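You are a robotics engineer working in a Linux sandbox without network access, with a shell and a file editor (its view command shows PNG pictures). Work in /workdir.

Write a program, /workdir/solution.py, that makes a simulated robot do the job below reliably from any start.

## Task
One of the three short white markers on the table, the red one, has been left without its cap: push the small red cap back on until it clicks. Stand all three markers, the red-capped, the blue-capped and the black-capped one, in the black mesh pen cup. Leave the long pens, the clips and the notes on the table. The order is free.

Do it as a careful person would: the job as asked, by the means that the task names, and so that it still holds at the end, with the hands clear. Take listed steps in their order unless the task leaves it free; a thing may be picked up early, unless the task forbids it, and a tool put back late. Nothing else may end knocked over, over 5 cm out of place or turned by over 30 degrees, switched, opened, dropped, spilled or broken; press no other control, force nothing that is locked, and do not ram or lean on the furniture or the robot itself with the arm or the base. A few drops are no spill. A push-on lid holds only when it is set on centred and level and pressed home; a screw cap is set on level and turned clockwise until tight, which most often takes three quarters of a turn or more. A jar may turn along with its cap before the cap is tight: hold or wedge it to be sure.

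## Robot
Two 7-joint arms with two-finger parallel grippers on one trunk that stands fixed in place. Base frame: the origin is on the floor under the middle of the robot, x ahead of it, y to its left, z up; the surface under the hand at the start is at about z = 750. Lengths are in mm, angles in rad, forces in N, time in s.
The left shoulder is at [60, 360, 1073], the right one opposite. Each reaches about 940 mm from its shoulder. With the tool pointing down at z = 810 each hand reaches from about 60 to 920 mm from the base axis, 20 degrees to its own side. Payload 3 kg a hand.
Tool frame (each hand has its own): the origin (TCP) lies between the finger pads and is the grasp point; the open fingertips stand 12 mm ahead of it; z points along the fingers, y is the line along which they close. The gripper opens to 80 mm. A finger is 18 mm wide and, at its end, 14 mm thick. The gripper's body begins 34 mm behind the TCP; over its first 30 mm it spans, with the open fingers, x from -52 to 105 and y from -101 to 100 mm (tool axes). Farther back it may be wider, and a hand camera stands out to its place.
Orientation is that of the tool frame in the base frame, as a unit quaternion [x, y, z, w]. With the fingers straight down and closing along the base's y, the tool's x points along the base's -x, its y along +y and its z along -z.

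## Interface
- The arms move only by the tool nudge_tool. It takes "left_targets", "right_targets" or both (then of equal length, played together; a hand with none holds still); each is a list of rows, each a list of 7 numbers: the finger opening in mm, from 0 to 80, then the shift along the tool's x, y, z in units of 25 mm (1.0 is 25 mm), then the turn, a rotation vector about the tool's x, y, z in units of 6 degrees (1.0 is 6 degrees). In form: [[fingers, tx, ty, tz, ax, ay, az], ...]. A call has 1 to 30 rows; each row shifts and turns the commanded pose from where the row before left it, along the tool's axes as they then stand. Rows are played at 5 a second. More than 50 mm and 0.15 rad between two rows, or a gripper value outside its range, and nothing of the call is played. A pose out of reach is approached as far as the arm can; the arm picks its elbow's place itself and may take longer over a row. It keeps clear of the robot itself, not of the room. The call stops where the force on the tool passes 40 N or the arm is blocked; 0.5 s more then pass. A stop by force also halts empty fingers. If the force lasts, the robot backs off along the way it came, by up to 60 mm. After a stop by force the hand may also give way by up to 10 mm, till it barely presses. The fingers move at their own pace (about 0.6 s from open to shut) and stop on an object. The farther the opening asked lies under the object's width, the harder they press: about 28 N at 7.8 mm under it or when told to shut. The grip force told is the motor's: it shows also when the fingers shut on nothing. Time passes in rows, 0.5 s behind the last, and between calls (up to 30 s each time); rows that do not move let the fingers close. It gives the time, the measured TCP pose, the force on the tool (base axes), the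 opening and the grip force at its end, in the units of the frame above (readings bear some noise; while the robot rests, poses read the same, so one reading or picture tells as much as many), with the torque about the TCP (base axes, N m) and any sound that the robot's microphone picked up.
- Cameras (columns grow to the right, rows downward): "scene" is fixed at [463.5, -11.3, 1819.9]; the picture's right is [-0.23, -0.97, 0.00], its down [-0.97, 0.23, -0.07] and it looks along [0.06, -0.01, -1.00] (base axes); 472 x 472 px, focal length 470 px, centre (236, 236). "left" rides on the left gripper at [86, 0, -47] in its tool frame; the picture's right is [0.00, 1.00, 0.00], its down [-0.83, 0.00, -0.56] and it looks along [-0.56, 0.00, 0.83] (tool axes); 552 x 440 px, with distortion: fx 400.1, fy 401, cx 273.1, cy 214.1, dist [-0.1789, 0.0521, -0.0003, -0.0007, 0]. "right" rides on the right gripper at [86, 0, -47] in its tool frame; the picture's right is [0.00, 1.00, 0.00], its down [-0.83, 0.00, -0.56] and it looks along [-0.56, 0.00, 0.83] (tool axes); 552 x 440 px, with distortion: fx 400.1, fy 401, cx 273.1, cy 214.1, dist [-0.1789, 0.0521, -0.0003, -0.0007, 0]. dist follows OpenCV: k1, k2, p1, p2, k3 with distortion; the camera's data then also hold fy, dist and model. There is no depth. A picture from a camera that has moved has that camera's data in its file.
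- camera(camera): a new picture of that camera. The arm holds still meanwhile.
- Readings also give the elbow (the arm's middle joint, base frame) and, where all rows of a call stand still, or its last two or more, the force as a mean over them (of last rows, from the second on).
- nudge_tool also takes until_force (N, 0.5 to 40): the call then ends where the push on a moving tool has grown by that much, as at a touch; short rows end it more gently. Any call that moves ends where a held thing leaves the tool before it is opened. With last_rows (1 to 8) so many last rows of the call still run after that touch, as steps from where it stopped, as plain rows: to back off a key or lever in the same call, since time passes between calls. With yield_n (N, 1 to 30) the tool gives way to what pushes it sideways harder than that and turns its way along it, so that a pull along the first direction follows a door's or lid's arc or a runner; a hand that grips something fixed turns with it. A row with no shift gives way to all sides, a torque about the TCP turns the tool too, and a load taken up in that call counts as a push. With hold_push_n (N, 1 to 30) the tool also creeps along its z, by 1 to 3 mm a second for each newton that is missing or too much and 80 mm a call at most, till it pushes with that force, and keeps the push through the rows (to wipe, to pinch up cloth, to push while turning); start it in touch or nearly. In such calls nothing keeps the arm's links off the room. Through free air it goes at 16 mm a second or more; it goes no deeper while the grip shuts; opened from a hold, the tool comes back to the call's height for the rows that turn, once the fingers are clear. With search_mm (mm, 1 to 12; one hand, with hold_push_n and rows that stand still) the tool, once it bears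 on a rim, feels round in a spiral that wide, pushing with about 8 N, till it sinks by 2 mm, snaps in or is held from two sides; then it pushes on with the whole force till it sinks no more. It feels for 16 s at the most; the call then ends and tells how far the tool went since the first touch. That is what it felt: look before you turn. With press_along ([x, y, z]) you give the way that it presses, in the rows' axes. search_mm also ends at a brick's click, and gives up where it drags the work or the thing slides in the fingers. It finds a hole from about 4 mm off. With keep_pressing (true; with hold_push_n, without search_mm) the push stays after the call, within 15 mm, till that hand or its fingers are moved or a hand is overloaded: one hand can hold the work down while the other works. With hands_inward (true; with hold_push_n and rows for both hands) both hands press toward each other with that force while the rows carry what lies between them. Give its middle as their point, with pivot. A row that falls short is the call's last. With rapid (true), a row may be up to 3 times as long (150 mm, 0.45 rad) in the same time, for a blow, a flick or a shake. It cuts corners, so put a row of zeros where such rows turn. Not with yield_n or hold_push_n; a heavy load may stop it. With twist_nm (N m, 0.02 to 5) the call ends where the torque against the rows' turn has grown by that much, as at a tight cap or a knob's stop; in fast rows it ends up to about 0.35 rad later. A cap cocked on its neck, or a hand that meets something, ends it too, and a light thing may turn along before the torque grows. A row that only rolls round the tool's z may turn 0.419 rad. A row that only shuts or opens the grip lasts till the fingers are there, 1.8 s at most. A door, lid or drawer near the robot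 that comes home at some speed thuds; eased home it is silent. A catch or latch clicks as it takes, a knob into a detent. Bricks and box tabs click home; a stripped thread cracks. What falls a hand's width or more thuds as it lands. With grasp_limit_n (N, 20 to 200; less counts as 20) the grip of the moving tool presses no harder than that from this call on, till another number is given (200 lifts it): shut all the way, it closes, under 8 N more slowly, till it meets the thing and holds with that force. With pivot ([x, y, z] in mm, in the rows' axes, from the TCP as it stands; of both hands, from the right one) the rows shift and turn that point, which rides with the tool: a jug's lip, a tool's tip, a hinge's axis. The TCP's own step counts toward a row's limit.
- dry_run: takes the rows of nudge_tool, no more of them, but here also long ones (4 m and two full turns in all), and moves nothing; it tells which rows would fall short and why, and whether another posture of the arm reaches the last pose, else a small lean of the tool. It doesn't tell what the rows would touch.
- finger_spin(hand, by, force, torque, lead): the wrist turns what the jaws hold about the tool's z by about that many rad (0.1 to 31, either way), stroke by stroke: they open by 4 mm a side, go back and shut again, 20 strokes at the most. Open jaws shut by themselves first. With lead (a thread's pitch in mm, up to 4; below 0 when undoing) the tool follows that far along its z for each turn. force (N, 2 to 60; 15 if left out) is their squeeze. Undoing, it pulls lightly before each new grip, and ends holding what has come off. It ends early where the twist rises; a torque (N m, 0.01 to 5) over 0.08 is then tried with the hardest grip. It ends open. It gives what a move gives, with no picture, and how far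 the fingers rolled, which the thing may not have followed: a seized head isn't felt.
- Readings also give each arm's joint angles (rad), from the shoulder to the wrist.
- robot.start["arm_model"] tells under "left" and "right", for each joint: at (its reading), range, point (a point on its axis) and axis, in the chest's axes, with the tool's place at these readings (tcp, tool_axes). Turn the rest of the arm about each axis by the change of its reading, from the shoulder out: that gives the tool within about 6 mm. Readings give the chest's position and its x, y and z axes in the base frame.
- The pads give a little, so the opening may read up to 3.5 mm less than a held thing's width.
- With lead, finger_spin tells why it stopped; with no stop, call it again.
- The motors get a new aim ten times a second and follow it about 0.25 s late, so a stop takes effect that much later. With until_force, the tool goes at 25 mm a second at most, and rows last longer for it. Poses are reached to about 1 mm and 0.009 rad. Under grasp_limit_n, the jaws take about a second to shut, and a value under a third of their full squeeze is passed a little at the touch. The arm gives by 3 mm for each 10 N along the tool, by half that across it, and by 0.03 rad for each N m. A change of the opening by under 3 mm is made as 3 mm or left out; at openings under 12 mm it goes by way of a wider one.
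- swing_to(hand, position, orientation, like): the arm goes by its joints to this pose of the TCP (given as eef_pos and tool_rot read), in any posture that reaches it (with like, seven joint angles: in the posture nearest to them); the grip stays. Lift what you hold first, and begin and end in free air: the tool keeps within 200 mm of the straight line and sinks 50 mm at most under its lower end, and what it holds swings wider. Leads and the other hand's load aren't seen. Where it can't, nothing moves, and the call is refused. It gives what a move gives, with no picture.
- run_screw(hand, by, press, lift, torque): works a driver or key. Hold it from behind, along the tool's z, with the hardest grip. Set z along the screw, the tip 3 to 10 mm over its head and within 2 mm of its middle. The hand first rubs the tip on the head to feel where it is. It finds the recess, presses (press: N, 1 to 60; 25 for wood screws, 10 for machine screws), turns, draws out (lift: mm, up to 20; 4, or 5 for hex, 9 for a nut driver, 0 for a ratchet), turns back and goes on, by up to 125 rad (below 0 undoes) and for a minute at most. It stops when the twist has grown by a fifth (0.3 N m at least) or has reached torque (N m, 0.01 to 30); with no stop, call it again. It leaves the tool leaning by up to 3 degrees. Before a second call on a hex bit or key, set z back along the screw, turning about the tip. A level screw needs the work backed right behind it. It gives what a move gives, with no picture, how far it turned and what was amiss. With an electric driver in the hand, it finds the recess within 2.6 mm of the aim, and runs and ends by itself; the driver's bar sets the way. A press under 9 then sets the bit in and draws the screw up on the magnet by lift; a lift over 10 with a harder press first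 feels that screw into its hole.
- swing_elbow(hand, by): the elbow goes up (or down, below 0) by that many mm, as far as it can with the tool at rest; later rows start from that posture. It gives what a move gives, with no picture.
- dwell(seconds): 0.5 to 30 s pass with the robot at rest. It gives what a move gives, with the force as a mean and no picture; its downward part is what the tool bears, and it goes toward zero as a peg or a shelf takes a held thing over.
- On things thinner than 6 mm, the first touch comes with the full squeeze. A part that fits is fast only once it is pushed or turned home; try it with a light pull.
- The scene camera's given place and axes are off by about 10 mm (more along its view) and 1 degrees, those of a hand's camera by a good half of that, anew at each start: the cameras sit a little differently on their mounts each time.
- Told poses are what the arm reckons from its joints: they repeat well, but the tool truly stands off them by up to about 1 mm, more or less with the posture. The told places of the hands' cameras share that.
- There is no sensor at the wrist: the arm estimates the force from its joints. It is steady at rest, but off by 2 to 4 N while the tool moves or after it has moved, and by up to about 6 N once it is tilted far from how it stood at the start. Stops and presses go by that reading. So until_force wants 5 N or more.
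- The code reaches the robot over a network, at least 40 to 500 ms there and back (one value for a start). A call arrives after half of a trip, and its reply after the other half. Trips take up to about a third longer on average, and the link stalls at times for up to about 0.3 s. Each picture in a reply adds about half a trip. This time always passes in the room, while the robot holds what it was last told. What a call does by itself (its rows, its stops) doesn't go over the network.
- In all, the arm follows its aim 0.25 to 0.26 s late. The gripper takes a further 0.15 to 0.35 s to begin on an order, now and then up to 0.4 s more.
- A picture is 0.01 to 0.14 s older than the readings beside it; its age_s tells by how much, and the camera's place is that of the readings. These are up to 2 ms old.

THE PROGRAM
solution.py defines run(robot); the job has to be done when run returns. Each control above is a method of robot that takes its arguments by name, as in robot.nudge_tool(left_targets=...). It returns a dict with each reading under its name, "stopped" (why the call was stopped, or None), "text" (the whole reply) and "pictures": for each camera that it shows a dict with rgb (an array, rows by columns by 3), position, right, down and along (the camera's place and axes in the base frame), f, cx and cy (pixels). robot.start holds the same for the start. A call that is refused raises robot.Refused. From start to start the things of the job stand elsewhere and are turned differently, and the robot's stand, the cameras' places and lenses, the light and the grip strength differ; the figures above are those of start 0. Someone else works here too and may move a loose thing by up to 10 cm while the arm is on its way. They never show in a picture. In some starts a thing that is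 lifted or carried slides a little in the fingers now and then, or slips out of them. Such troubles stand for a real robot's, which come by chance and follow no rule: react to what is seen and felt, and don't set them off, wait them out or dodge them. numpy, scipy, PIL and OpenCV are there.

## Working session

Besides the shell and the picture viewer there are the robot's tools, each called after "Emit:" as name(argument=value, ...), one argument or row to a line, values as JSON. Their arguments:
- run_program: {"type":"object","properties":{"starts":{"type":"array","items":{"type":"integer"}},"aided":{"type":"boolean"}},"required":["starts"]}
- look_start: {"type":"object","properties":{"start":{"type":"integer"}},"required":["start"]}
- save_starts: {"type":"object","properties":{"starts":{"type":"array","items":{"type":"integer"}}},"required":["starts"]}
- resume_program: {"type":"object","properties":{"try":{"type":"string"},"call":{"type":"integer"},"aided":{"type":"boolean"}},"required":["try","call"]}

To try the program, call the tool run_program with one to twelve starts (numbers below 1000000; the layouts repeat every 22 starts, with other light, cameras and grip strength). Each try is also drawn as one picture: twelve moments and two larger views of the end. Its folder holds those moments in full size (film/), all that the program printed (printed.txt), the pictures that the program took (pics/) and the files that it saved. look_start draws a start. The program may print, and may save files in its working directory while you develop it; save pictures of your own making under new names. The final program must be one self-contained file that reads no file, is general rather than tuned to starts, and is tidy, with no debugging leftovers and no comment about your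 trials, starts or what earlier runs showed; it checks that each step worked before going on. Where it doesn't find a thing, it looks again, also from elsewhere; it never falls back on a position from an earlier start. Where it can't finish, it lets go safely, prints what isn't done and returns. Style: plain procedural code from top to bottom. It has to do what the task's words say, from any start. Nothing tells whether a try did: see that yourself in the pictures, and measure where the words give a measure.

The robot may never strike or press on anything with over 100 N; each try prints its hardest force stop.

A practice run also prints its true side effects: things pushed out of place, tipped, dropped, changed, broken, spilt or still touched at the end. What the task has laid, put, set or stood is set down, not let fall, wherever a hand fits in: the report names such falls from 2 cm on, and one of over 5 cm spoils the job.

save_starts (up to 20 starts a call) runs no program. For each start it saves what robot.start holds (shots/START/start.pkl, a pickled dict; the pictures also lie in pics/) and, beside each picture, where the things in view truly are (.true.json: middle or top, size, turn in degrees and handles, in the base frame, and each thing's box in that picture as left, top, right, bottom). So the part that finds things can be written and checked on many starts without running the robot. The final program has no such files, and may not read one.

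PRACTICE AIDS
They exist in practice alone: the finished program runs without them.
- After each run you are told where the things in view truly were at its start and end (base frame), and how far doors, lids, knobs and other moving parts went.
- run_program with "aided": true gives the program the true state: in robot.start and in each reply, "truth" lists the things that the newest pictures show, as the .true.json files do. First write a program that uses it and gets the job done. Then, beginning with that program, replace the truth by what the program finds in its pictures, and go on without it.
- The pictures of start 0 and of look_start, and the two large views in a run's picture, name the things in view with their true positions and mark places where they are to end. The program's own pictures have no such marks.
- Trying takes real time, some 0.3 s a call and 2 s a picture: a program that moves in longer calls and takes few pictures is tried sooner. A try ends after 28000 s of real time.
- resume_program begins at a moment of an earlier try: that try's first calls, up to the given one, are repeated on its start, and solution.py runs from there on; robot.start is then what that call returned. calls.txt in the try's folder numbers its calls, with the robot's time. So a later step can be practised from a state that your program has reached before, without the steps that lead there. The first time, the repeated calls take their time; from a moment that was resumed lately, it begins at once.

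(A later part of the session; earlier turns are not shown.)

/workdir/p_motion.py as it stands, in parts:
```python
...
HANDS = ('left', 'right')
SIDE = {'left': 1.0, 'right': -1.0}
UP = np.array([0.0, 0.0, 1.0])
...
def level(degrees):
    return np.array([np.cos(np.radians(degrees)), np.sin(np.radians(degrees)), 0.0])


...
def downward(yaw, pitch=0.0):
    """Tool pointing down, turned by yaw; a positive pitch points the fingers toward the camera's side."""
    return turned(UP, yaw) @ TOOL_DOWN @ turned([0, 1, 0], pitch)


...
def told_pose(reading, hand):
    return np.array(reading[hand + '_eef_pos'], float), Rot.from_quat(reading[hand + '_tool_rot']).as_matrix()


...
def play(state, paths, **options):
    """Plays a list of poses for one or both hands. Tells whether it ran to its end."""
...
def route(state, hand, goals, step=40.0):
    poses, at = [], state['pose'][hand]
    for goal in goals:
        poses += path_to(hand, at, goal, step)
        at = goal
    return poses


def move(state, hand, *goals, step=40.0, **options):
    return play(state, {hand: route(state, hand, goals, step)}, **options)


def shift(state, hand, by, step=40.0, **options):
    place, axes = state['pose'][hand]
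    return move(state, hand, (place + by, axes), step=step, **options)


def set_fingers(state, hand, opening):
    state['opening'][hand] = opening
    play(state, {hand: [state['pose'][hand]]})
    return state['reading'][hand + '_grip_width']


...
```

```bash
cd /workdir; ls; echo ------; cat p_motion.py
```

```text
aided1.py
dev.py
explore1.py
explore2.py
explore3.py
kin.py
lib_motion.py
mont.py
p_camera.py
p_motion.py
pics
runs
shots
solution.py
start0
tmp
------
import cv2
import numpy as np
from scipy.ndimage import gaussian_filter1d
from scipy.optimize import least_squares
from scipy.spatial.transform import Rotation as Rot

HANDS = ('left', 'right')
SIDE = {'left': 1.0, 'right': -1.0}
UP = np.array([0.0, 0.0, 1.0])
TOOL_DOWN = np.diag([-1.0, 1.0, -1.0])
FINGERTIP = 12.0
PAD_FACE, PAD_THICKNESS, PAD_REAR, PAD_FRONT = 8.75, 9.5, -5.7, 10.7


# ---------------------------------------------------------------- geometry

def unit(v):
    return np.asarray(v, float) / np.linalg.norm(v)


def turned(axis, degrees):
    return Rot.from_rotvec(unit(axis) * np.radians(degrees)).as_matrix()


def heading(v):
    return np.degrees(np.arctan2(v[1], v[0]))


def level(degrees):
    return np.array([np.cos(np.radians(degrees)), np.sin(np.radians(degrees)), 0.0])


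def wrapped(degrees):
    return (degrees + 180.0) % 360.0 - 180.0


def rotation_between(a, b):
    """The smallest rotation that takes direction a to direction b, as a rotation vector."""
    axis = np.cross(a, b)
    size = np.linalg.norm(axis)
    return axis / max(size, 1e-9) * np.arctan2(size, np.dot(a, b))


def downward(yaw, pitch=0.0):
    """Tool pointing down, turned by yaw; a positive pitch points the fingers toward the camera's side."""
    return turned(UP, yaw) @ TOOL_DOWN @ turned([0, 1, 0], pitch)


def shoulder(hand):
    return np.array([60.0, 360.0 * SIDE[hand], 1073.0])


def easy_yaw(hand, place):
    """The yaw at which the last joint is in the middle of its range."""
    return heading(place - shoulder(hand)) - 45.0 * SIDE[hand]


def lean_and_yaw(hand, place, axes):
    """Splits an orientation into a lean from straight down and a yaw within the wrist's range."""
    lean = rotation_between(-UP, axes[:, 2])
    upright = Rot.from_rotvec(-lean).as_matrix() @ axes
    middle = easy_yaw(hand, place)
    return lean, middle + wrapped(heading(-upright[:, 0]) - middle)


# ---------------------------------------------------------------- moving

def told_pose(reading, hand):
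    return np.array(reading[hand + '_eef_pos'], float), Rot.from_quat(reading[hand + '_tool_rot']).as_matrix()


def path_to(hand, start, goal, step):
    """Poses from start to goal, close enough together to be rows."""
    (p0, r0), (p1, r1) = start, goal
    (lean0, yaw0), (lean1, yaw1) = lean_and_yaw(hand, p0, r0), lean_and_yaw(hand, p1, r1)
    turn = np.linalg.norm(lean1 - lean0) + abs(np.radians(yaw1 - yaw0))
    count = int(np.ceil(max(np.linalg.norm(p1 - p0) / step, turn / 0.135, 1.0)))
    return [(p0 + (p1 - p0) * f,
             Rot.from_rotvec(lean0 + (lean1 - lean0) * f).as_matrix() @ downward(yaw0 + (yaw1 - yaw0) * f))
            for f in np.arange(1, count + 1) / count]


def rows_for(start, poses, opening):
    rows = []
    for (p0, r0), (p1, r1) in zip([start] + poses, poses):
        turn = Rot.from_matrix(r0.T @ r1).as_rotvec() / np.radians(6.0)
        rows.append([float(v) for v in (opening, *(r0.T @ (p1 - p0) / 25.0), *turn)])
    return rows


def play(state, paths, **options):
    """Plays a list of poses for one or both hands. Tells whether it ran to its end."""
    count = max(len(path) for path in paths.values())
    paths = {hand: path + [path[-1]] * (count - len(path)) for hand, path in paths.items()}
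    for first in range(0, count, 30):
        parts = {hand: path[first:first + 30] for hand, path in paths.items()}
        targets = {hand + '_targets': rows_for(state['pose'][hand], part, state['opening'][hand])
                   for hand, part in parts.items()}
        reading = state['reading'] = state['robot'].nudge_tool(**targets, **options)
        state['heard'] += str(reading.get('heard') or '')
        state['pose'] = {hand: told_pose(reading, hand) for hand in HANDS}
        log(state, parts)
        if reading['stopped']:
            return False
    return True


def route(state, hand, goals, step=40.0):
    poses, at = [], state['pose'][hand]
    for goal in goals:
        poses += path_to(hand, at, goal, step)
        at = goal
    return poses


def move(state, hand, *goals, step=40.0, **options):
    return play(state, {hand: route(state, hand, goals, step)}, **options)


def shift(state, hand, by, step=40.0, **options):
    place, axes = state['pose'][hand]
    return move(state, hand, (place + by, axes), step=step, **options)


def set_fingers(state, hand, opening):
    state['opening'][hand] = opening
    play(state, {hand: [state['pose'][hand]]})
    return state['reading'][hand + '_grip_width']


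def over_the_top(state, hand, goal, height):
    """Waypoints that rise to a safe height, cross over and come down on the goal."""
    (p0, r0), (p1, r1) = state['pose'][hand], goal
    goals = [(np.r_[p0[:2], height], r0)] if p0[2] < height - 1.0 else []
    if p1[2] < height - 1.0:
        goals.append((np.r_[p1[:2], height], r1))
    return goals + [goal]
```

```bash
cd /workdir; cat p_camera.py; echo ------; cat aided1.py; echo -----; cat dev.py; cat mont.py
```

```text
# ---------------------------------------------------------------- cameras

def camera_from(picture, place, axes):
    dist = picture.get('dist')
    return {'rgb': picture['rgb'].astype(np.float32), 'place': place, 'axes': axes,
            'f': np.array([picture['f'], picture.get('fy', picture['f'])], float),
            'centre': np.array([picture['cx'], picture['cy']], float),
            'dist': np.zeros(5) if dist is None else np.array(dist, float)}


def told_camera(picture):
    axes = np.column_stack([picture['right'], picture['down'], picture['along']]).astype(float)
    return np.array(picture['position'], float), Rot.from_matrix(axes).as_matrix()


def told_mount(reading, hand):
    """The hand camera's place and axes in the tool frame."""
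    (tcp, tool), (place, axes) = told_pose(reading, hand), told_camera(reading['pictures'][hand])
    return tool.T @ (place - tcp), tool.T @ axes


def mounted(pose, mount):
    return pose[0] + pose[1] @ mount[0], pose[1] @ mount[1]


def project(camera, points):
    """Pixels of base-frame points; points that the camera can't see lie far outside the picture."""
    local = (points - camera['place']) @ camera['axes']
    depth = np.maximum(local[..., 2], 1e-3)
    x, y = local[..., 0] / depth, local[..., 1] / depth
    k1, k2, p1, p2, k3 = camera['dist']
    r2 = np.minimum(x * x + y * y, 4.0)
    radial = 1 + r2 * (k1 + r2 * (k2 + r2 * k3))
    pixels = np.stack([x * radial + 2 * p1 * x * y + p2 * (r2 + 2 * x * x),
                       y * radial + p1 * (r2 + 2 * y * y) + 2 * p2 * x * y], -1) * camera['f'] + camera['centre']
    return np.where((r2 < 4.0)[..., None], pixels, -1000.0)


def sample(camera, points):
    """The colours at a grid of base-frame points, and which of them are in the picture."""
    pixels = project(camera, points).astype(np.float32)
    height, width = camera['rgb'].shape[:2]
    seen = ((pixels >= 0) & (pixels <= [width - 1, height - 1])).all(-1)
    return cv2.remap(camera['rgb'], pixels, None, cv2.INTER_LINEAR, borderMode=cv2.BORDER_REPLICATE), seen


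def grid(origin, row_axis, rows, column_axis, columns):
    return origin + rows[:, None, None] * row_axis + columns[None, :, None] * column_axis


def top_view(camera, middle, half, step):
    """The picture redrawn on the level plane through middle: colours, validity and base-frame points."""
    offsets = np.arange(-half, half + step / 2, step)
    points = grid(middle, level(0), offsets, level(90), offsets)
    return (*sample(camera, points), points)


def pad_outline(opening):
    """Points on the outline of the pads' dark side faces, and their outward normals (tool frame)."""
    points, normals = [], []
    for side in (-1.0, 1.0):
        for z in np.linspace(PAD_REAR + 2.5, PAD_FRONT - 2.5, 6):
            points.append([PAD_FACE, side * (opening / 2 + PAD_THICKNESS), z])
            normals.append([0.0, side, 0.0])
        for y in side * (opening / 2 + np.linspace(4.0, PAD_THICKNESS - 2.0, 4)):
            points += [[PAD_FACE, y, PAD_REAR], [PAD_FACE, y, PAD_FRONT]]
            normals += [[0.0, 0.0, -1.0], [0.0, 0.0, 1.0]]
    return np.array(points), np.array(normals)


def fit_mount(shots, mount):
    """Finds a hand camera's true mount from its pictures of the finger pads, given as (picture, opening)."""
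    def brightness(picture, at, points):
        return sample(camera_from(picture, *at), points)[0].mean(-1)

    def corrected(change):
        return mount[0] + change[:3], mount[1] @ Rot.from_rotvec(np.radians(change[3:6])).as_matrix()

    span = np.arange(-15.0, 15.1, 1.0)
    shifts = np.stack(np.meshgrid(span, span, span), -1).reshape(-1, 1, 3)
    score = 0.0
    for picture, opening in shots:
        points, normals = pad_outline(opening)
        outside, inside = (np.log(brightness(picture, mount, points + away * normals - shifts) + 5.0)
                           for away in (1.0, -1.0))
        score = score + np.clip(outside - inside, -0.4, 0.4).sum(1)
    change = np.r_[shifts[np.argmax(score), 0], np.zeros(4)]

    offsets = np.arange(-2.0, 2.01, 0.05)
    for _ in range(3):
        at, edges = corrected(change), []
        for picture, opening in shots:
            points, normals = pad_outline(opening)
            profiles = brightness(picture, at, points[:, None] + offsets[:, None] * normals[:, None])
            rise = gaussian_filter1d(profiles, 6.0, axis=1, order=1, mode='nearest')
            found = points + offsets[np.argmax(rise, axis=1), None] * normals
            edges.append(((found - at[0]) @ at[1], points, normals))
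        sights, points, normals = (np.vstack(part) for part in zip(*edges))

        def misfit(change):
            place, axes = corrected(change)
            rays = sights @ axes.T
            hits = place + rays * ((PAD_FACE - place[0]) / rays[:, :1])
            errors = np.sum((hits - points) * normals, axis=1) - change[6]
            return np.r_[errors, 0.15 * change / [8.0, 8.0, 8.0, 0.4, 0.4, 0.4, 0.2]]

        change = least_squares(misfit, change, loss='soft_l1', f_scale=0.15).x
    error = np.median(np.abs(misfit(change)[:-7]))
    DEBUG(change, error, [np.median(misfit(change)[:-7][np.abs(normals @ n) > .5 if n[1] else normals @ n > .5]).round(2) for n in ([0, 1, 0], [0, 0, 1], [0, 0, -1])])
    return corrected(change) if error < 0.3 else None
------
import pickle
np.set_printoptions(precision=1, suppress=True, linewidth=220)
CAM = np.array([86., 0, -47.]); ALONG = np.array([-0.562, 0, 0.827])
LOG = open('log.txt', 'w'); SHOTS = []
def say(*a): print(*a, file=LOG, flush=True)
def truth(state):
    for t in state['reading'].get('truth', []):
        n = t['name']
        if n.endswith('marker') or n == 'pen cup': state['true'][n] = t
    caps = [t for t in state['reading'].get('truth', []) if t['name'] == 'marker cap']
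    for t in caps:
        c = np.array(t['centre'])
        if all(n not in state['true'] or np.linalg.norm(c - state['true'][n]['centre']) > 43 for n in ('blue marker', 'black marker')): state['true']['cap'] = t
    state['caps'] = caps
def log(state, parts):
    r = state['reading']; truth(state)
    for h in parts:
        p, R = told_pose(r, h); c, Rc = parts[h][-1]
        held = [(n[:3], (R.T @ (t['centre'] - p)).round(0).tolist(), t.get('tilt')) for n, t in state['true'].items() if np.linalg.norm(t['centre'] - p) < 70]
        say(f"{r['time']:.1f}", h[0], c, 'err', p - c, np.degrees(Rot.from_matrix(Rc.T @ R).as_rotvec()), 'F', r[h + '_contact_force'], 'w', r[h + '_grip_width'], r[h + '_finger_force'], held, r.get('heard') or '', (r['stopped'] or '')[:150])
def shot(state, cam, tag):
    r = state['robot'].camera(camera=cam)
    state['reading']['truth'] = r['truth']; truth(state)
    p = dict(r['pictures'][cam]); p['rgb'] = cv2.imencode('.png', p['rgb'])[1]
    SHOTS.append(dict(tag=tag, cam=cam, pic=p, pose=dict(state['pose']), told={h: told_pose(state['reading'], h) for h in HANDS}, true=dict(state['true']), caps=state['caps']))
    pickle.dump(SHOTS, open('shots.pkl', 'wb'))
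    say('   shot', cam, tag, {n[:3]: t['centre'] for n, t in state['true'].items()})
def view(target, yaw, pitch, dist):
    R = downward(yaw, pitch)
    return target - R @ (ALONG * dist + CAM), R
def park(h): return np.array([400., 430 * SIDE[h], 1000.]), downward(0)
def travel(state, h, goal, height=885): return move(state, h, *over_the_top(state, h, goal, height)) or move(state, h, goal)
def marker_pose(state, n):
    t = state['true'][n]; d = level(t['yaw'] + 90)
    return np.array(t['centre']) - 45.5 * d, d
def pick_marker(state, n):
    state['opening']['right'] = 26
    for i in range(3):
        rear, d = marker_pose(state, n)
        g = rear + 28 * d
        R = downward(heading(-d), 15)
        travel(state, 'right', (g + [0, 0, 130], R)); shot(state, 'right', 'hover ' + n)
        if np.linalg.norm(marker_pose(state, n)[0] - rear) > 2: say('MOVED', n, rear + 45.5 * d, state['true'][n]); continue
        cup = np.array(state['true']['pen cup']['centre']) - g
        if np.linalg.norm(cup[:2]) < 175: R = turned(UP, -25) @ R; state['opening']['right'] = 32
        tcp = g - 8.5 * R[:, 2]
        move(state, 'right', (tcp + [0, 0, 130], R), (tcp + [0, 0, 40], R)); shot(state, 'right', 'low ' + n)
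        if np.linalg.norm(marker_pose(state, n)[0] - rear) > 2: say('MOVED', n, rear + 45.5 * d, state['true'][n]); continue
        move(state, 'right', (tcp + [0, 0, 6], R), step=20)
        shift(state, 'right', -12 * UP, step=1.5, until_force=5)
        shift(state, 'right', 0.8 * UP)
        w = set_fingers(state, 'right', 0); shot(state, 'right', 'gripped ' + n)
        shift(state, 'right', 60 * UP)
        return w > 6
def mate_poses():
    m = np.array([0, np.sqrt(.5), np.sqrt(.5)]); z = np.array([0, np.sqrt(.5), -np.sqrt(.5)]); y = np.cross(z, m)
    RA = np.c_[m, y, z] @ turned([0, 1, 0], 15); RB = np.c_[-y, np.cross(-m, -y), -m]
    pA = np.array([470., -30, 850]); return m, z, pA, RA, RB
def true_axis(state, n, m, z):
    t = state['true'][n]; a = np.radians(t['tilt']); d = np.array([0, np.sin(a), np.cos(a)])
    return np.array(t['centre']), d
def place(state, k):
    for i in range(3):
        cup = np.r_[state['true']['pen cup']['centre'][:2], 750.]
        out = unit(np.r_[(cup - shoulder('left'))[:2], 0]); side = np.cross(UP, out)
        lean = 10 if np.linalg.norm((cup - shoulder('left'))[:2]) < 780 else 22
        R = turned(side, -lean) @ downward(heading(out))
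        foot = cup + side * (k - 1) * 16 + out * (lean * 0.8 - 6)
        tcp = foot - 95 * R[:, 2]
        travel(state, 'left', (tcp + [0, 0, 125], R), 965); shot(state, 'left', f'overcup {k}')
        if np.linalg.norm(cup[:2] - state['true']['pen cup']['centre'][:2]) < 3: break
        say('MOVED cup', cup, state['true']['pen cup']['centre'])
    move(state, 'left', (tcp + [0, 0, 15], R), step=20); shot(state, 'left', f'incup {k}')
    shift(state, 'left', -22 * UP, step=1.5, until_force=5)
    shift(state, 'left', 1.0 * UP)
    set_fingers(state, 'left', 20)
    shift(state, 'left', 110 * UP); shot(state, 'left', f'placed {k}')
    say('PLACED', {n: (t['centre'], t['tilt']) for n, t in state['true'].items()})
def run(robot):
    s = robot.start
    state = dict(robot=robot, reading=s, pose={h: told_pose(s, h) for h in HANDS}, opening={h: 80 for h in HANDS}, heard='', true={})
    truth(state)
    state['opening'] = {h: 24 for h in HANDS}
    play(state, {h: route(state, h, [park(h)]) for h in HANDS}); shot(state, 'scene', 'survey'); shot(state, 'left', 'pads'); shot(state, 'right', 'pads')
    state['opening']['left'] = 80
    travel(state, 'left', view(np.array([640., 120, 750]), 0, -15, 420)); shot(state, 'left', 'overview'); travel(state, 'left', park('left'))
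    m, z, pA, RA, RB = mate_poses()
    for k, n in enumerate(['red marker', 'blue marker', 'black marker']):
      one(state, k, n, m, z, pA, RA, RB)
    travel(state, 'left', park('left'), 965); travel(state, 'right', park('right')); shot(state, 'scene', 'end')
def one(state, k, n, m, z, pA, RA, RB):
    if True:
        if not pick_marker(state, n): say('FAILED pick'); return
        state['opening']['left'] = 30
        if k == 0:
            travel(state, 'right', (pA + [0, -260, 0], RA))
            for i in range(3):
                c = np.array(state['true']['cap']['centre'])
                R = downward(-40)
                travel(state, 'left', view(np.r_[c[:2], 760], 20, 0, 200)); shot(state, 'left', 'hover cap')
                travel(state, 'left', (np.r_[c[:2], 865], R)); shot(state, 'left', 'hover cap')
                if np.linalg.norm(c - state['true']['cap']['centre']) > 2: say('MOVED cap', c); continue
                move(state, 'left', (np.r_[c[:2], 805], R)); shot(state, 'left', 'low cap')
                if np.linalg.norm(c - state['true']['cap']['centre']) < 2: break
                say('MOVED cap', c)
            move(state, 'left', (np.r_[c[:2], 771], R), step=15)
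            set_fingers(state, 'left', 0); shot(state, 'left', 'gripped cap')
        travel(state, 'left', (pA + 130 * m + [0, 40, 0], RB))
        travel(state, 'right', (pA, RA))
        g = pA + 8.5 * RA[:, 2]
        move(state, 'left', (g + 130 * m, RB), (g + (63 + 22 + 12) * m, RB))
        shot(state, 'right', 'meet ' + n); shot(state, 'left', 'meet ' + n)
        c, d = true_axis(state, n, m, z)
        if c[2] < 800: say('DROPPED', n); return dropped(state)
        RB2 = Rot.from_rotvec(rotation_between(m, d)).as_matrix() @ RB
        if k == 0:
            cc = np.array(state['true']['cap']['centre'])
            if cc[2] < 800: say('DROPPED cap'); return dropped(state)
            off = RB.T @ (cc - state['pose']['left'][0])
            move(state, 'left', (c + (45.5 + 13 + 4) * d - RB2 @ off, RB2))
            shot(state, 'right', 'near ' + n); shot(state, 'left', 'near ' + n)
            shift(state, 'left', -18 * d, step=2, until_force=8)
            for i in range(12):
                shift(state, 'left', -2 * d, step=1)
                if 'snap' in state['heard']: break
            say('SNAP', state['heard'], d @ state['reading']['left_contact_force'], d @ state['reading']['right_contact_force'], state['reading']['left_finger_force'])
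            shot(state, 'right', 'pushed ' + n); shot(state, 'left', 'pushed ' + n)
            shift(state, 'left', 20 * d, step=1.5, until_force=18)
            say('PULL', d @ state['reading']['left_contact_force'])
            shift(state, 'left', -2 * d)
        else:
            move(state, 'left', (c + (53.5 + 25) * d, RB2), (c + (53.5 - 4) * d, RB2), step=15)
            set_fingers(state, 'left', 0); shot(state, 'right', 'both ' + n)
        set_fingers(state, 'right', 30)
        shift(state, 'right', -50 * z); shot(state, 'left', 'taken ' + n)
        play(state, {'right': route(state, 'right', [(pA + [0, -150, 80], RA), park('right')])})
        if state['reading']['left_grip_width'] < 5: say('DROPPED after handover'); return dropped(state)
        place(state, k); travel(state, 'left', park('left'), 965)

def dropped(state):
    travel(state, 'left', park('left'), 965)
    p, R = state['pose']['right']
    travel(state, 'right', (np.array([470., -300, 885]), downward(-75, 15)))
    shot(state, 'scene', 'dropped')
    if state['reading']['right_grip_width'] > 5:
        shift(state, 'right', -119 * UP); set_fingers(state, 'right', 26); shift(state, 'right', 119 * UP)
    c = np.array(state['true']['cap']['centre'], float)
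    if state['reading']['left_grip_width'] < 5 and state['true']['cap']['tilt'] > 60 and c[2] < 780:
        state['opening']['left'] = 30
        for yaw in (20, -40, -130):
            travel(state, 'left', view(c, yaw, 0, 190)); shot(state, 'left', 'lying cap')
        travel(state, 'left', park('left'))
-----
import pickle,glob,time,json
G={}
def load(*parts):
    src=''.join(open(f'/workdir/{p}.py').read() for p in parts)
    G['DEBUG']=lambda *a: print('   dbg',*a)
    exec(src,G); return G
def shots(run):
    import cv2
    S=pickle.load(open(glob.glob(f'/workdir/runs/{run}*/shots.pkl')[0],'rb'))
    for s in S: s['pic']['rgb']=cv2.imdecode(s['pic']['rgb'],1)
    return S
import cv2,glob,sys,numpy as np
# usage: mont.py run out cols scale idx...
run,out,cols,sc=sys.argv[1],sys.argv[2],int(sys.argv[3]),float(sys.argv[4])
fs=[f for f in sorted(glob.glob(f'runs/{run}*/pics/*.png')) if not f.split('/')[-1].startswith('000')]
idx=[int(a) for a in sys.argv[5:]] or range(len(fs))
ims=[]
for i in idx:
    im=cv2.resize(cv2.imread(fs[i]),(int(552*sc),int(440*sc)),interpolation=cv2.INTER_AREA if sc<1 else cv2.INTER_CUBIC)
    cv2.putText(im,f'{i}:'+fs[i].split('/')[-1][:-4],(3,14),0,0.45,(0,255,255),1); ims.append(im)
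while len(ims)%cols: ims.append(np.zeros_like(ims[0]))
cv2.imwrite(out,np.vstack([np.hstack(ims[i:i+cols]) for i in range(0,len(ims),cols)]))
print(len(fs))
```

View /workdir/start0/pics/000_scene.png

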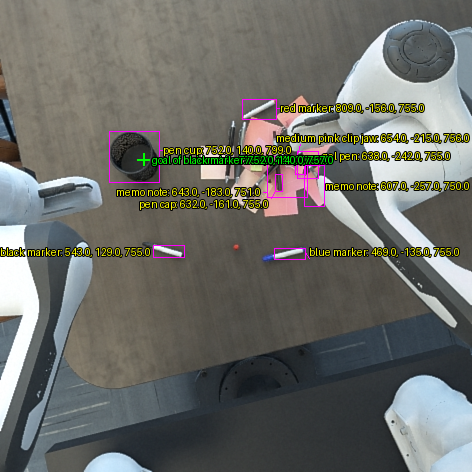

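```bash
cd /workdir; ls runs; ls runs/007_start11; cat runs/007_start11/log.txt | cut -c1-260 | head -50
```

```text
002_start0
003_start0
004_start0
005_start0
006_start0
007_start1
007_start11
007_start14
007_start7
calls.txt
film
film.png
log.txt
pics
printed.txt
shots.pkl
solution.py
2.6 l [ 400.  430. 1000.] err [-0.1 -0.1 -0.6] [0. 0. 0.] F [0.7, 0.5, -0.9] w 23.8 0.0 []  
2.6 r [ 400. -430. 1000.] err [-0.3 -0.3 -0.6] [-0.2 -0.2 -0.2] F [0.5, 2.0, -1.0] w 23.8 0.1 []  
   shot scene survey {'red': [809.0, -106.0, 755.0], 'pen': [902.0, 219.0, 799.0], 'blu': [469.0, -85.0, 755.0], 'bla': [543.0, 179.0, 755.0], 'cap': [510.0, 19.0, 763.0]}
   shot left pads {'red': [809.0, -106.0, 755.0], 'pen': [902.0, 219.0, 799.0], 'blu': [469.0, -85.0, 755.0], 'bla': [543.0, 179.0, 755.0], 'cap': [510.0, 19.0, 763.0]}
   shot right pads {'red': [809.0, -106.0, 755.0], 'pen': [902.0, 219.0, 799.0], 'blu': [469.0, -85.0, 755.0], 'bla': [543.0, 179.0, 755.0], 'cap': [510.0, 19.0, 763.0]}
5.3 l [ 417.3  120.  1001.3] err [-0.5 -0.2  1.2] [-0.1 -0.1  0.1] F [-0.7, 3.1, -2.2] w 79.8 0.1 []  
   shot left overview {'red': [809.0, -106.0, 755.0], 'pen': [902.0, 219.0, 799.0], 'blu': [469.0, -85.0, 755.0], 'bla': [543.0, 179.0, 755.0], 'cap': [510.0, 19.0, 763.0]}
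7.7 l [ 400.  430. 1000.] err [-1.   0.5 -1.6] [0.3 0.  0.2] F [-0.5, 2.0, 0.4] w 79.8 0.1 []  
11.9 r [ 813.5 -122.9  885. ] err [ 0.8 -2.2 -0.5] [ 0.2 -0.1  0.1] F [0.6, 2.0, -0.6] w 26.6 0.1 []  
   shot right hover red marker {'red': [809.0, -106.0, 755.0], 'pen': [902.0, 219.0, 799.0], 'blu': [469.0, -85.0, 755.0], 'bla': [543.0, 179.0, 755.0], 'cap': [510.0, 19.0, 763.0]}
14.2 r [ 814.1 -125.   803.2] err [-0.3  0.9 -0.5] [-0.1  0.1 -0.1] F [0.3, 0.8, -1.6] w 26.6 0.1 [('red', [6.0, -0.0, 51.0], 90)]  
   shot right low red marker {'red': [809.0, -106.0, 755.0], 'pen': [902.0, 219.0, 799.0], 'blu': [469.0, -85.0, 755.0], 'bla': [543.0, 179.0, 755.0], 'cap': [510.0, 19.0, 763.0]}
15.3 r [ 814.1 -125.   769.2] err [ 0.8 -0.1  0.4] [-0.2  0.1 -0.1] F [0.1, 1.5, 0.7] w 26.6 0.0 [('red', [15.0, -1.0, 19.0], 90)]  
17.4 r [ 814.9 -125.1  757.6] err [-0.2 -0.4  6.1] [ 0.1 -0.1  0.2] F [1.1, 1.0, -0.6] w 26.9 0.2 [('red', [17.0, -1.0, 14.0], 90)]  stopped in row 7 (right hand): the force on the tool changed by as much as was asked; the commanded pose now lies on the row's 
18.2 r [ 814.7 -125.5  764.5] err [0.3 0.4 0.4] [ 0.   0.2 -0.2] F [0.8, 1.7, -0.8] w 26.6 0.1 [('red', [17.0, -1.0, 15.0], 90)]  
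19.2 r [ 815.  -125.1  764.9] err [0.  0.  0.1] [0. 0. 0.] F [0.9, 1.3, -0.9] w 8.7 37.1 [('red', [17.0, 0.0, 15.0], 90)]  
   shot right gripped red marker {'red': [810.0, -105.0, 755.0], 'pen': [902.0, 219.0, 799.0], 'blu': [469.0, -85.0, 755.0], 'bla': [543.0, 179.0, 755.0], 'cap': [510.0, 19.0, 763.0]}
20.4 r [ 815.  -125.1  825. ] err [-0.4 -0.1 -1.3] [ 0.2 -0.1  0.1] F [0.0, 0.5, -1.0] w 8.7 36.7 [('red', [17.0, 1.0, 15.0], 90)]  
23.6 r [ 470. -290.  850.] err [-0.1  0.8  0.8] [-0.3 -0.  -0.1] F [2.3, 2.2, 0.9] w 8.7 37.0 [('red', [17.0, 0.0, 16.0], 45)]  
27.0 l [485.2  10.  878.4] err [ 0.9 -0.4 -0.3] [-0.1  0.1 -0.1] F [0.0, 2.6, -0.3] w 30.0 0.2 []  
   shot left hover cap {'red': [470.0, -268.0, 858.0], 'pen': [902.0, 219.0, 799.0], 'blu': [469.0, -85.0, 755.0], 'bla': [543.0, 179.0, 755.0], 'cap': [510.0, 19.0, 763.0]}
29.7 l [510.  19. 865.] err [-0.4  1.   0. ] [-0.3 -0.   0.2] F [1.0, 0.7, 0.8] w 30.0 0.0 []  
   shot left hover cap {'red': [470.0, -267.0, 858.0], 'pen': [902.0, 219.0, 799.0], 'blu': [469.0, -85.0, 755.0], 'bla': [543.0, 179.0, 755.0], 'cap': [510.0, 19.0, 763.0]}
30.9 l [510.  19. 805.] err [ 0.6 -0.7  1.2] [ 0.3 -0.1  0.1] F [0.6, 2.4, 0.2] w 30.0 0.0 [('cap', [1.0, 0.0, 43.0], 0)]  
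   shot left low cap {'red': [470.0, -267.0, 858.0], 'pen': [902.0, 219.0, 799.0], 'blu': [469.0, -85.0, 755.0], 'bla': [543.0, 179.0, 755.0], 'cap': [510.0, 19.0, 763.0]}
32.4 l [510.  19. 771.] err [ 0.1  0.6 -1.2] [-0.2  0.1 -0.5] F [-1.4, 0.0, -1.1] w 30.0 0.0 [('cap', [-0.0, -1.0, 7.0], 0)]  
33.6 l [510.1  19.6 769.8] err [ 0.2 -0.7  0.3] [0. 0. 0.] F [0.0, 0.3, -0.9] w 9.8 36.7 [('cap', [0.0, -0.0, 7.0], 0)]  
   shot left gripped cap {'red': [470.0, -267.0, 858.0], 'pen': [902.0, 219.0, 799.0], 'blu': [469.0, -85.0, 755.0], 'bla': [543.0, 179.0, 755.0], 'cap': [510.0, 19.0, 763.0]}
35.4 l [470.  101.9 941.9] err [ 28.4 -59.  -41.2] [-31.5   7.9  27.9] F [-0.7, 0.7, -0.7] w 0.0 28.6 [] thud stopped in row 7 (left hand): the held thing left the tool; the commanded pose is now the measured one
37.7 l [470.  101.9 941.9] err [0.4 0.3 1.2] [-0.2 -0.2  0.1] F [1.7, 1.5, -0.1] w 0.0 29.3 []  
40.1 r [470. -30. 850.] err [ 0.  -0.1  0.7] [-0.3 -0.  -0.1] F [1.1, 2.1, -0.1] w 8.7 36.6 [('red', [17.0, -0.0, 15.0], 45)]  
41.1 l [470.   46.  914.3] err [-0.3 -0.3  0.3] [ 0.   0.4 -0.3] F [-1.1, 1.6, 0.9] w 0.0 28.6 []  
   shot right meet red marker {'red': [471.0, -9.0, 857.0], 'pen': [902.0, 219.0, 799.0], 'blu': [469.0, -85.0, 755.0], 'bla': [543.0, 179.0, 755.0], 'cap': [501.0, 46.0, 755.0]}
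   shot left meet red marker {'red': [470.0, -8.0, 857.0], 'pen': [902.0, 219.0, 799.0], 'blu': [469.0, -85.0, 755.0], 'bla': [543.0, 179.0, 755.0], 'cap': [501.0, 46.0, 755.0]}
DROPPED cap
44.5 l [ 400.  430. 1000.] err [-0.4  0.2 -1.7] [ 0.5 -0.1 -0.2] F [-0.8, 2.0, -1.1] w 0.0 28.7 []  
46.9 r [ 470. -300.  885.] err [ 0.7 -0.7 -1. ] [0.1 0.4 0. ] F [0.1, 1.0, -0.9] w 8.7 37.1 [('red', [17.0, 1.0, 15.0], 90)]  
   shot scene dropped {'red': [466.0, -280.0, 874.0], 'pen': [902.0, 219.0, 799.0], 'blu': [469.0, -85.0, 755.0], 'bla': [543.0, 179.0, 755.0], 'cap': [501.0, 46.0, 755.0]}
48.4 r [ 470.7 -300.7  765. ] err [0.7 0.  1.1] [-0.1 -0.1 -0. ] F [0.0, 1.3, -0.2] w 8.7 37.1 [('red', [17.0, 1.0, 15.0], 90)]  
49.6 r [ 471.4 -300.7  766.1] err [-0.6 -0.4 -0.4] [-0.1  0.1 -0. ] F [0.2, 0.9, -0.3] w 25.8 0.0 [('red', [17.0, 1.0, 16.0], 90)]  
50.8 r [ 470.8 -301.1  884.7] err [ 0.2  0.5 -0.2] [ 0.1 -0.1  0. ] F [0.6, 0.0, 0.6] w 25.8 0.1 []  
53.9 l [481.5  38.9 865.1] err [-1.5  0.4 -1.5] [-0.3 -0.2 -0.1] F [-0.7, 2.1, -0.6] w 30.0 0.1 []  
   shot left lying cap {'red': [466.0, -281.0, 755.0], 'pen': [902.0, 219.0, 799.0], 'blu': [469.0, -85.0, 755.0], 'bla': [543.0, 179.0, 755.0], 'cap': [501.0, 46.0, 755.0]}
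56.7 l [485.1  59.4 865.1] err [ 0.9  0.8 -0.1] [-0.1 -0.1  0.4] F [-0.1, 1.6, -0.2] w 30.0 0.0 []  
   shot left lying cap {'red': [466.0, -281.0, 755.0], 'pen': [902.0, 219.0, 799.0], 'blu': [469.0, -85.0, 755.0], 'bla': [543.0, 179.0, 755.0], 'cap': [501.0, 46.0, 755.0]}
60.3 l [514.4  61.9 865.1] err [-0.2 -0.5  0.2] [-0.1 -0.   0. ] F [-0.5, 1.6, 0.4] w 30.0 0.0 []  
   shot left lying cap {'red': [466.0, -281.0, 755.0], 'pen': [902.0, 219.0, 799.0], 'blu': [469.0, -85.0, 755.0], 'bla': [543.0, 179.0, 755.0], 'cap': [501.0, 46.0, 755.0]}
64.6 l [ 400.  430. 1000.] err [-0.3 -0.3  0.6] [ 0.2 -0.1 -0.2] F [0.3, 0.3, -0.8] w 30.0 0.0 []  
67.1 r [ 469.  -102.5  885. ] err [ 0.2 -0.6 -0.7] [-0.1 -0.1 -0.1] F [0.5, 1.0, -1.1] w 25.8 0.1 []  
   shot right hover blue marker {'red': [466.0, -281.0, 755.0], 'pen': [902.0, 219.0, 799.0], 'blu': [469.0, -85.0, 755.0], 'bla': [543.0, 179.0, 755.0], 'cap': [501.0, 46.0, 755.0]}
```

```bash
cd /workdir; cat > explore4.py <<'EOF'
np.set_printoptions(precision=1, suppress=True, linewidth=220)
LOG = open('log.txt', 'w')
def say(*a): print(*a, file=LOG, flush=True)
def log(state, parts):
    r = state['reading']
    p, R = told_pose(r, 'left')
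    caps = [t for t in r.get('truth', []) if t['name'] == 'marker cap']
    held = [((R.T @ (t['centre'] - p)).round(1).tolist(), t.get('tilt'), t.get('yaw')) for t in caps if np.linalg.norm(t['centre'] - p) < 60]
    say(f"{r['time']:.1f}", p, 'w', r['left_grip_width'], r['left_finger_force'], held, r.get('heard') or '', (r['stopped'] or '')[:60])
def run(robot):
    s = robot.start
    state = dict(robot=robot, reading=s, pose={h: told_pose(s, h) for h in HANDS}, opening={h: 30 for h in HANDS}, heard='')
    play(state, {h: route(state, h, [(np.array([400., 430 * SIDE[h], 1000.]), downward(0))]) for h in HANDS})
    t = robot.camera(camera='scene')['truth']
    c = [np.array(x['centre']) for x in t if x['name'] == 'marker cap' and x['centre'][2] > 760][0]
    R = downward(-40)
    move(state, 'left', (np.r_[c[:2], 850], R), (np.r_[c[:2], 800], R))
    move(state, 'left', (np.r_[c[:2], DEPTH], R), step=15)
    set_fingers(state, 'left', 0)
    shift(state, 'left', 70 * UP)
    for k in range(30):
        shift(state, 'left', (-1) ** k * 40 * level(90))
        if state['reading']['left_grip_width'] < 5: break
    print('held for', k, 'moves, time', state['reading']['time'])
DEPTH = 771
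EOF
cat p_motion.py explore4.py > solution.py
```

```text
(no output)
```

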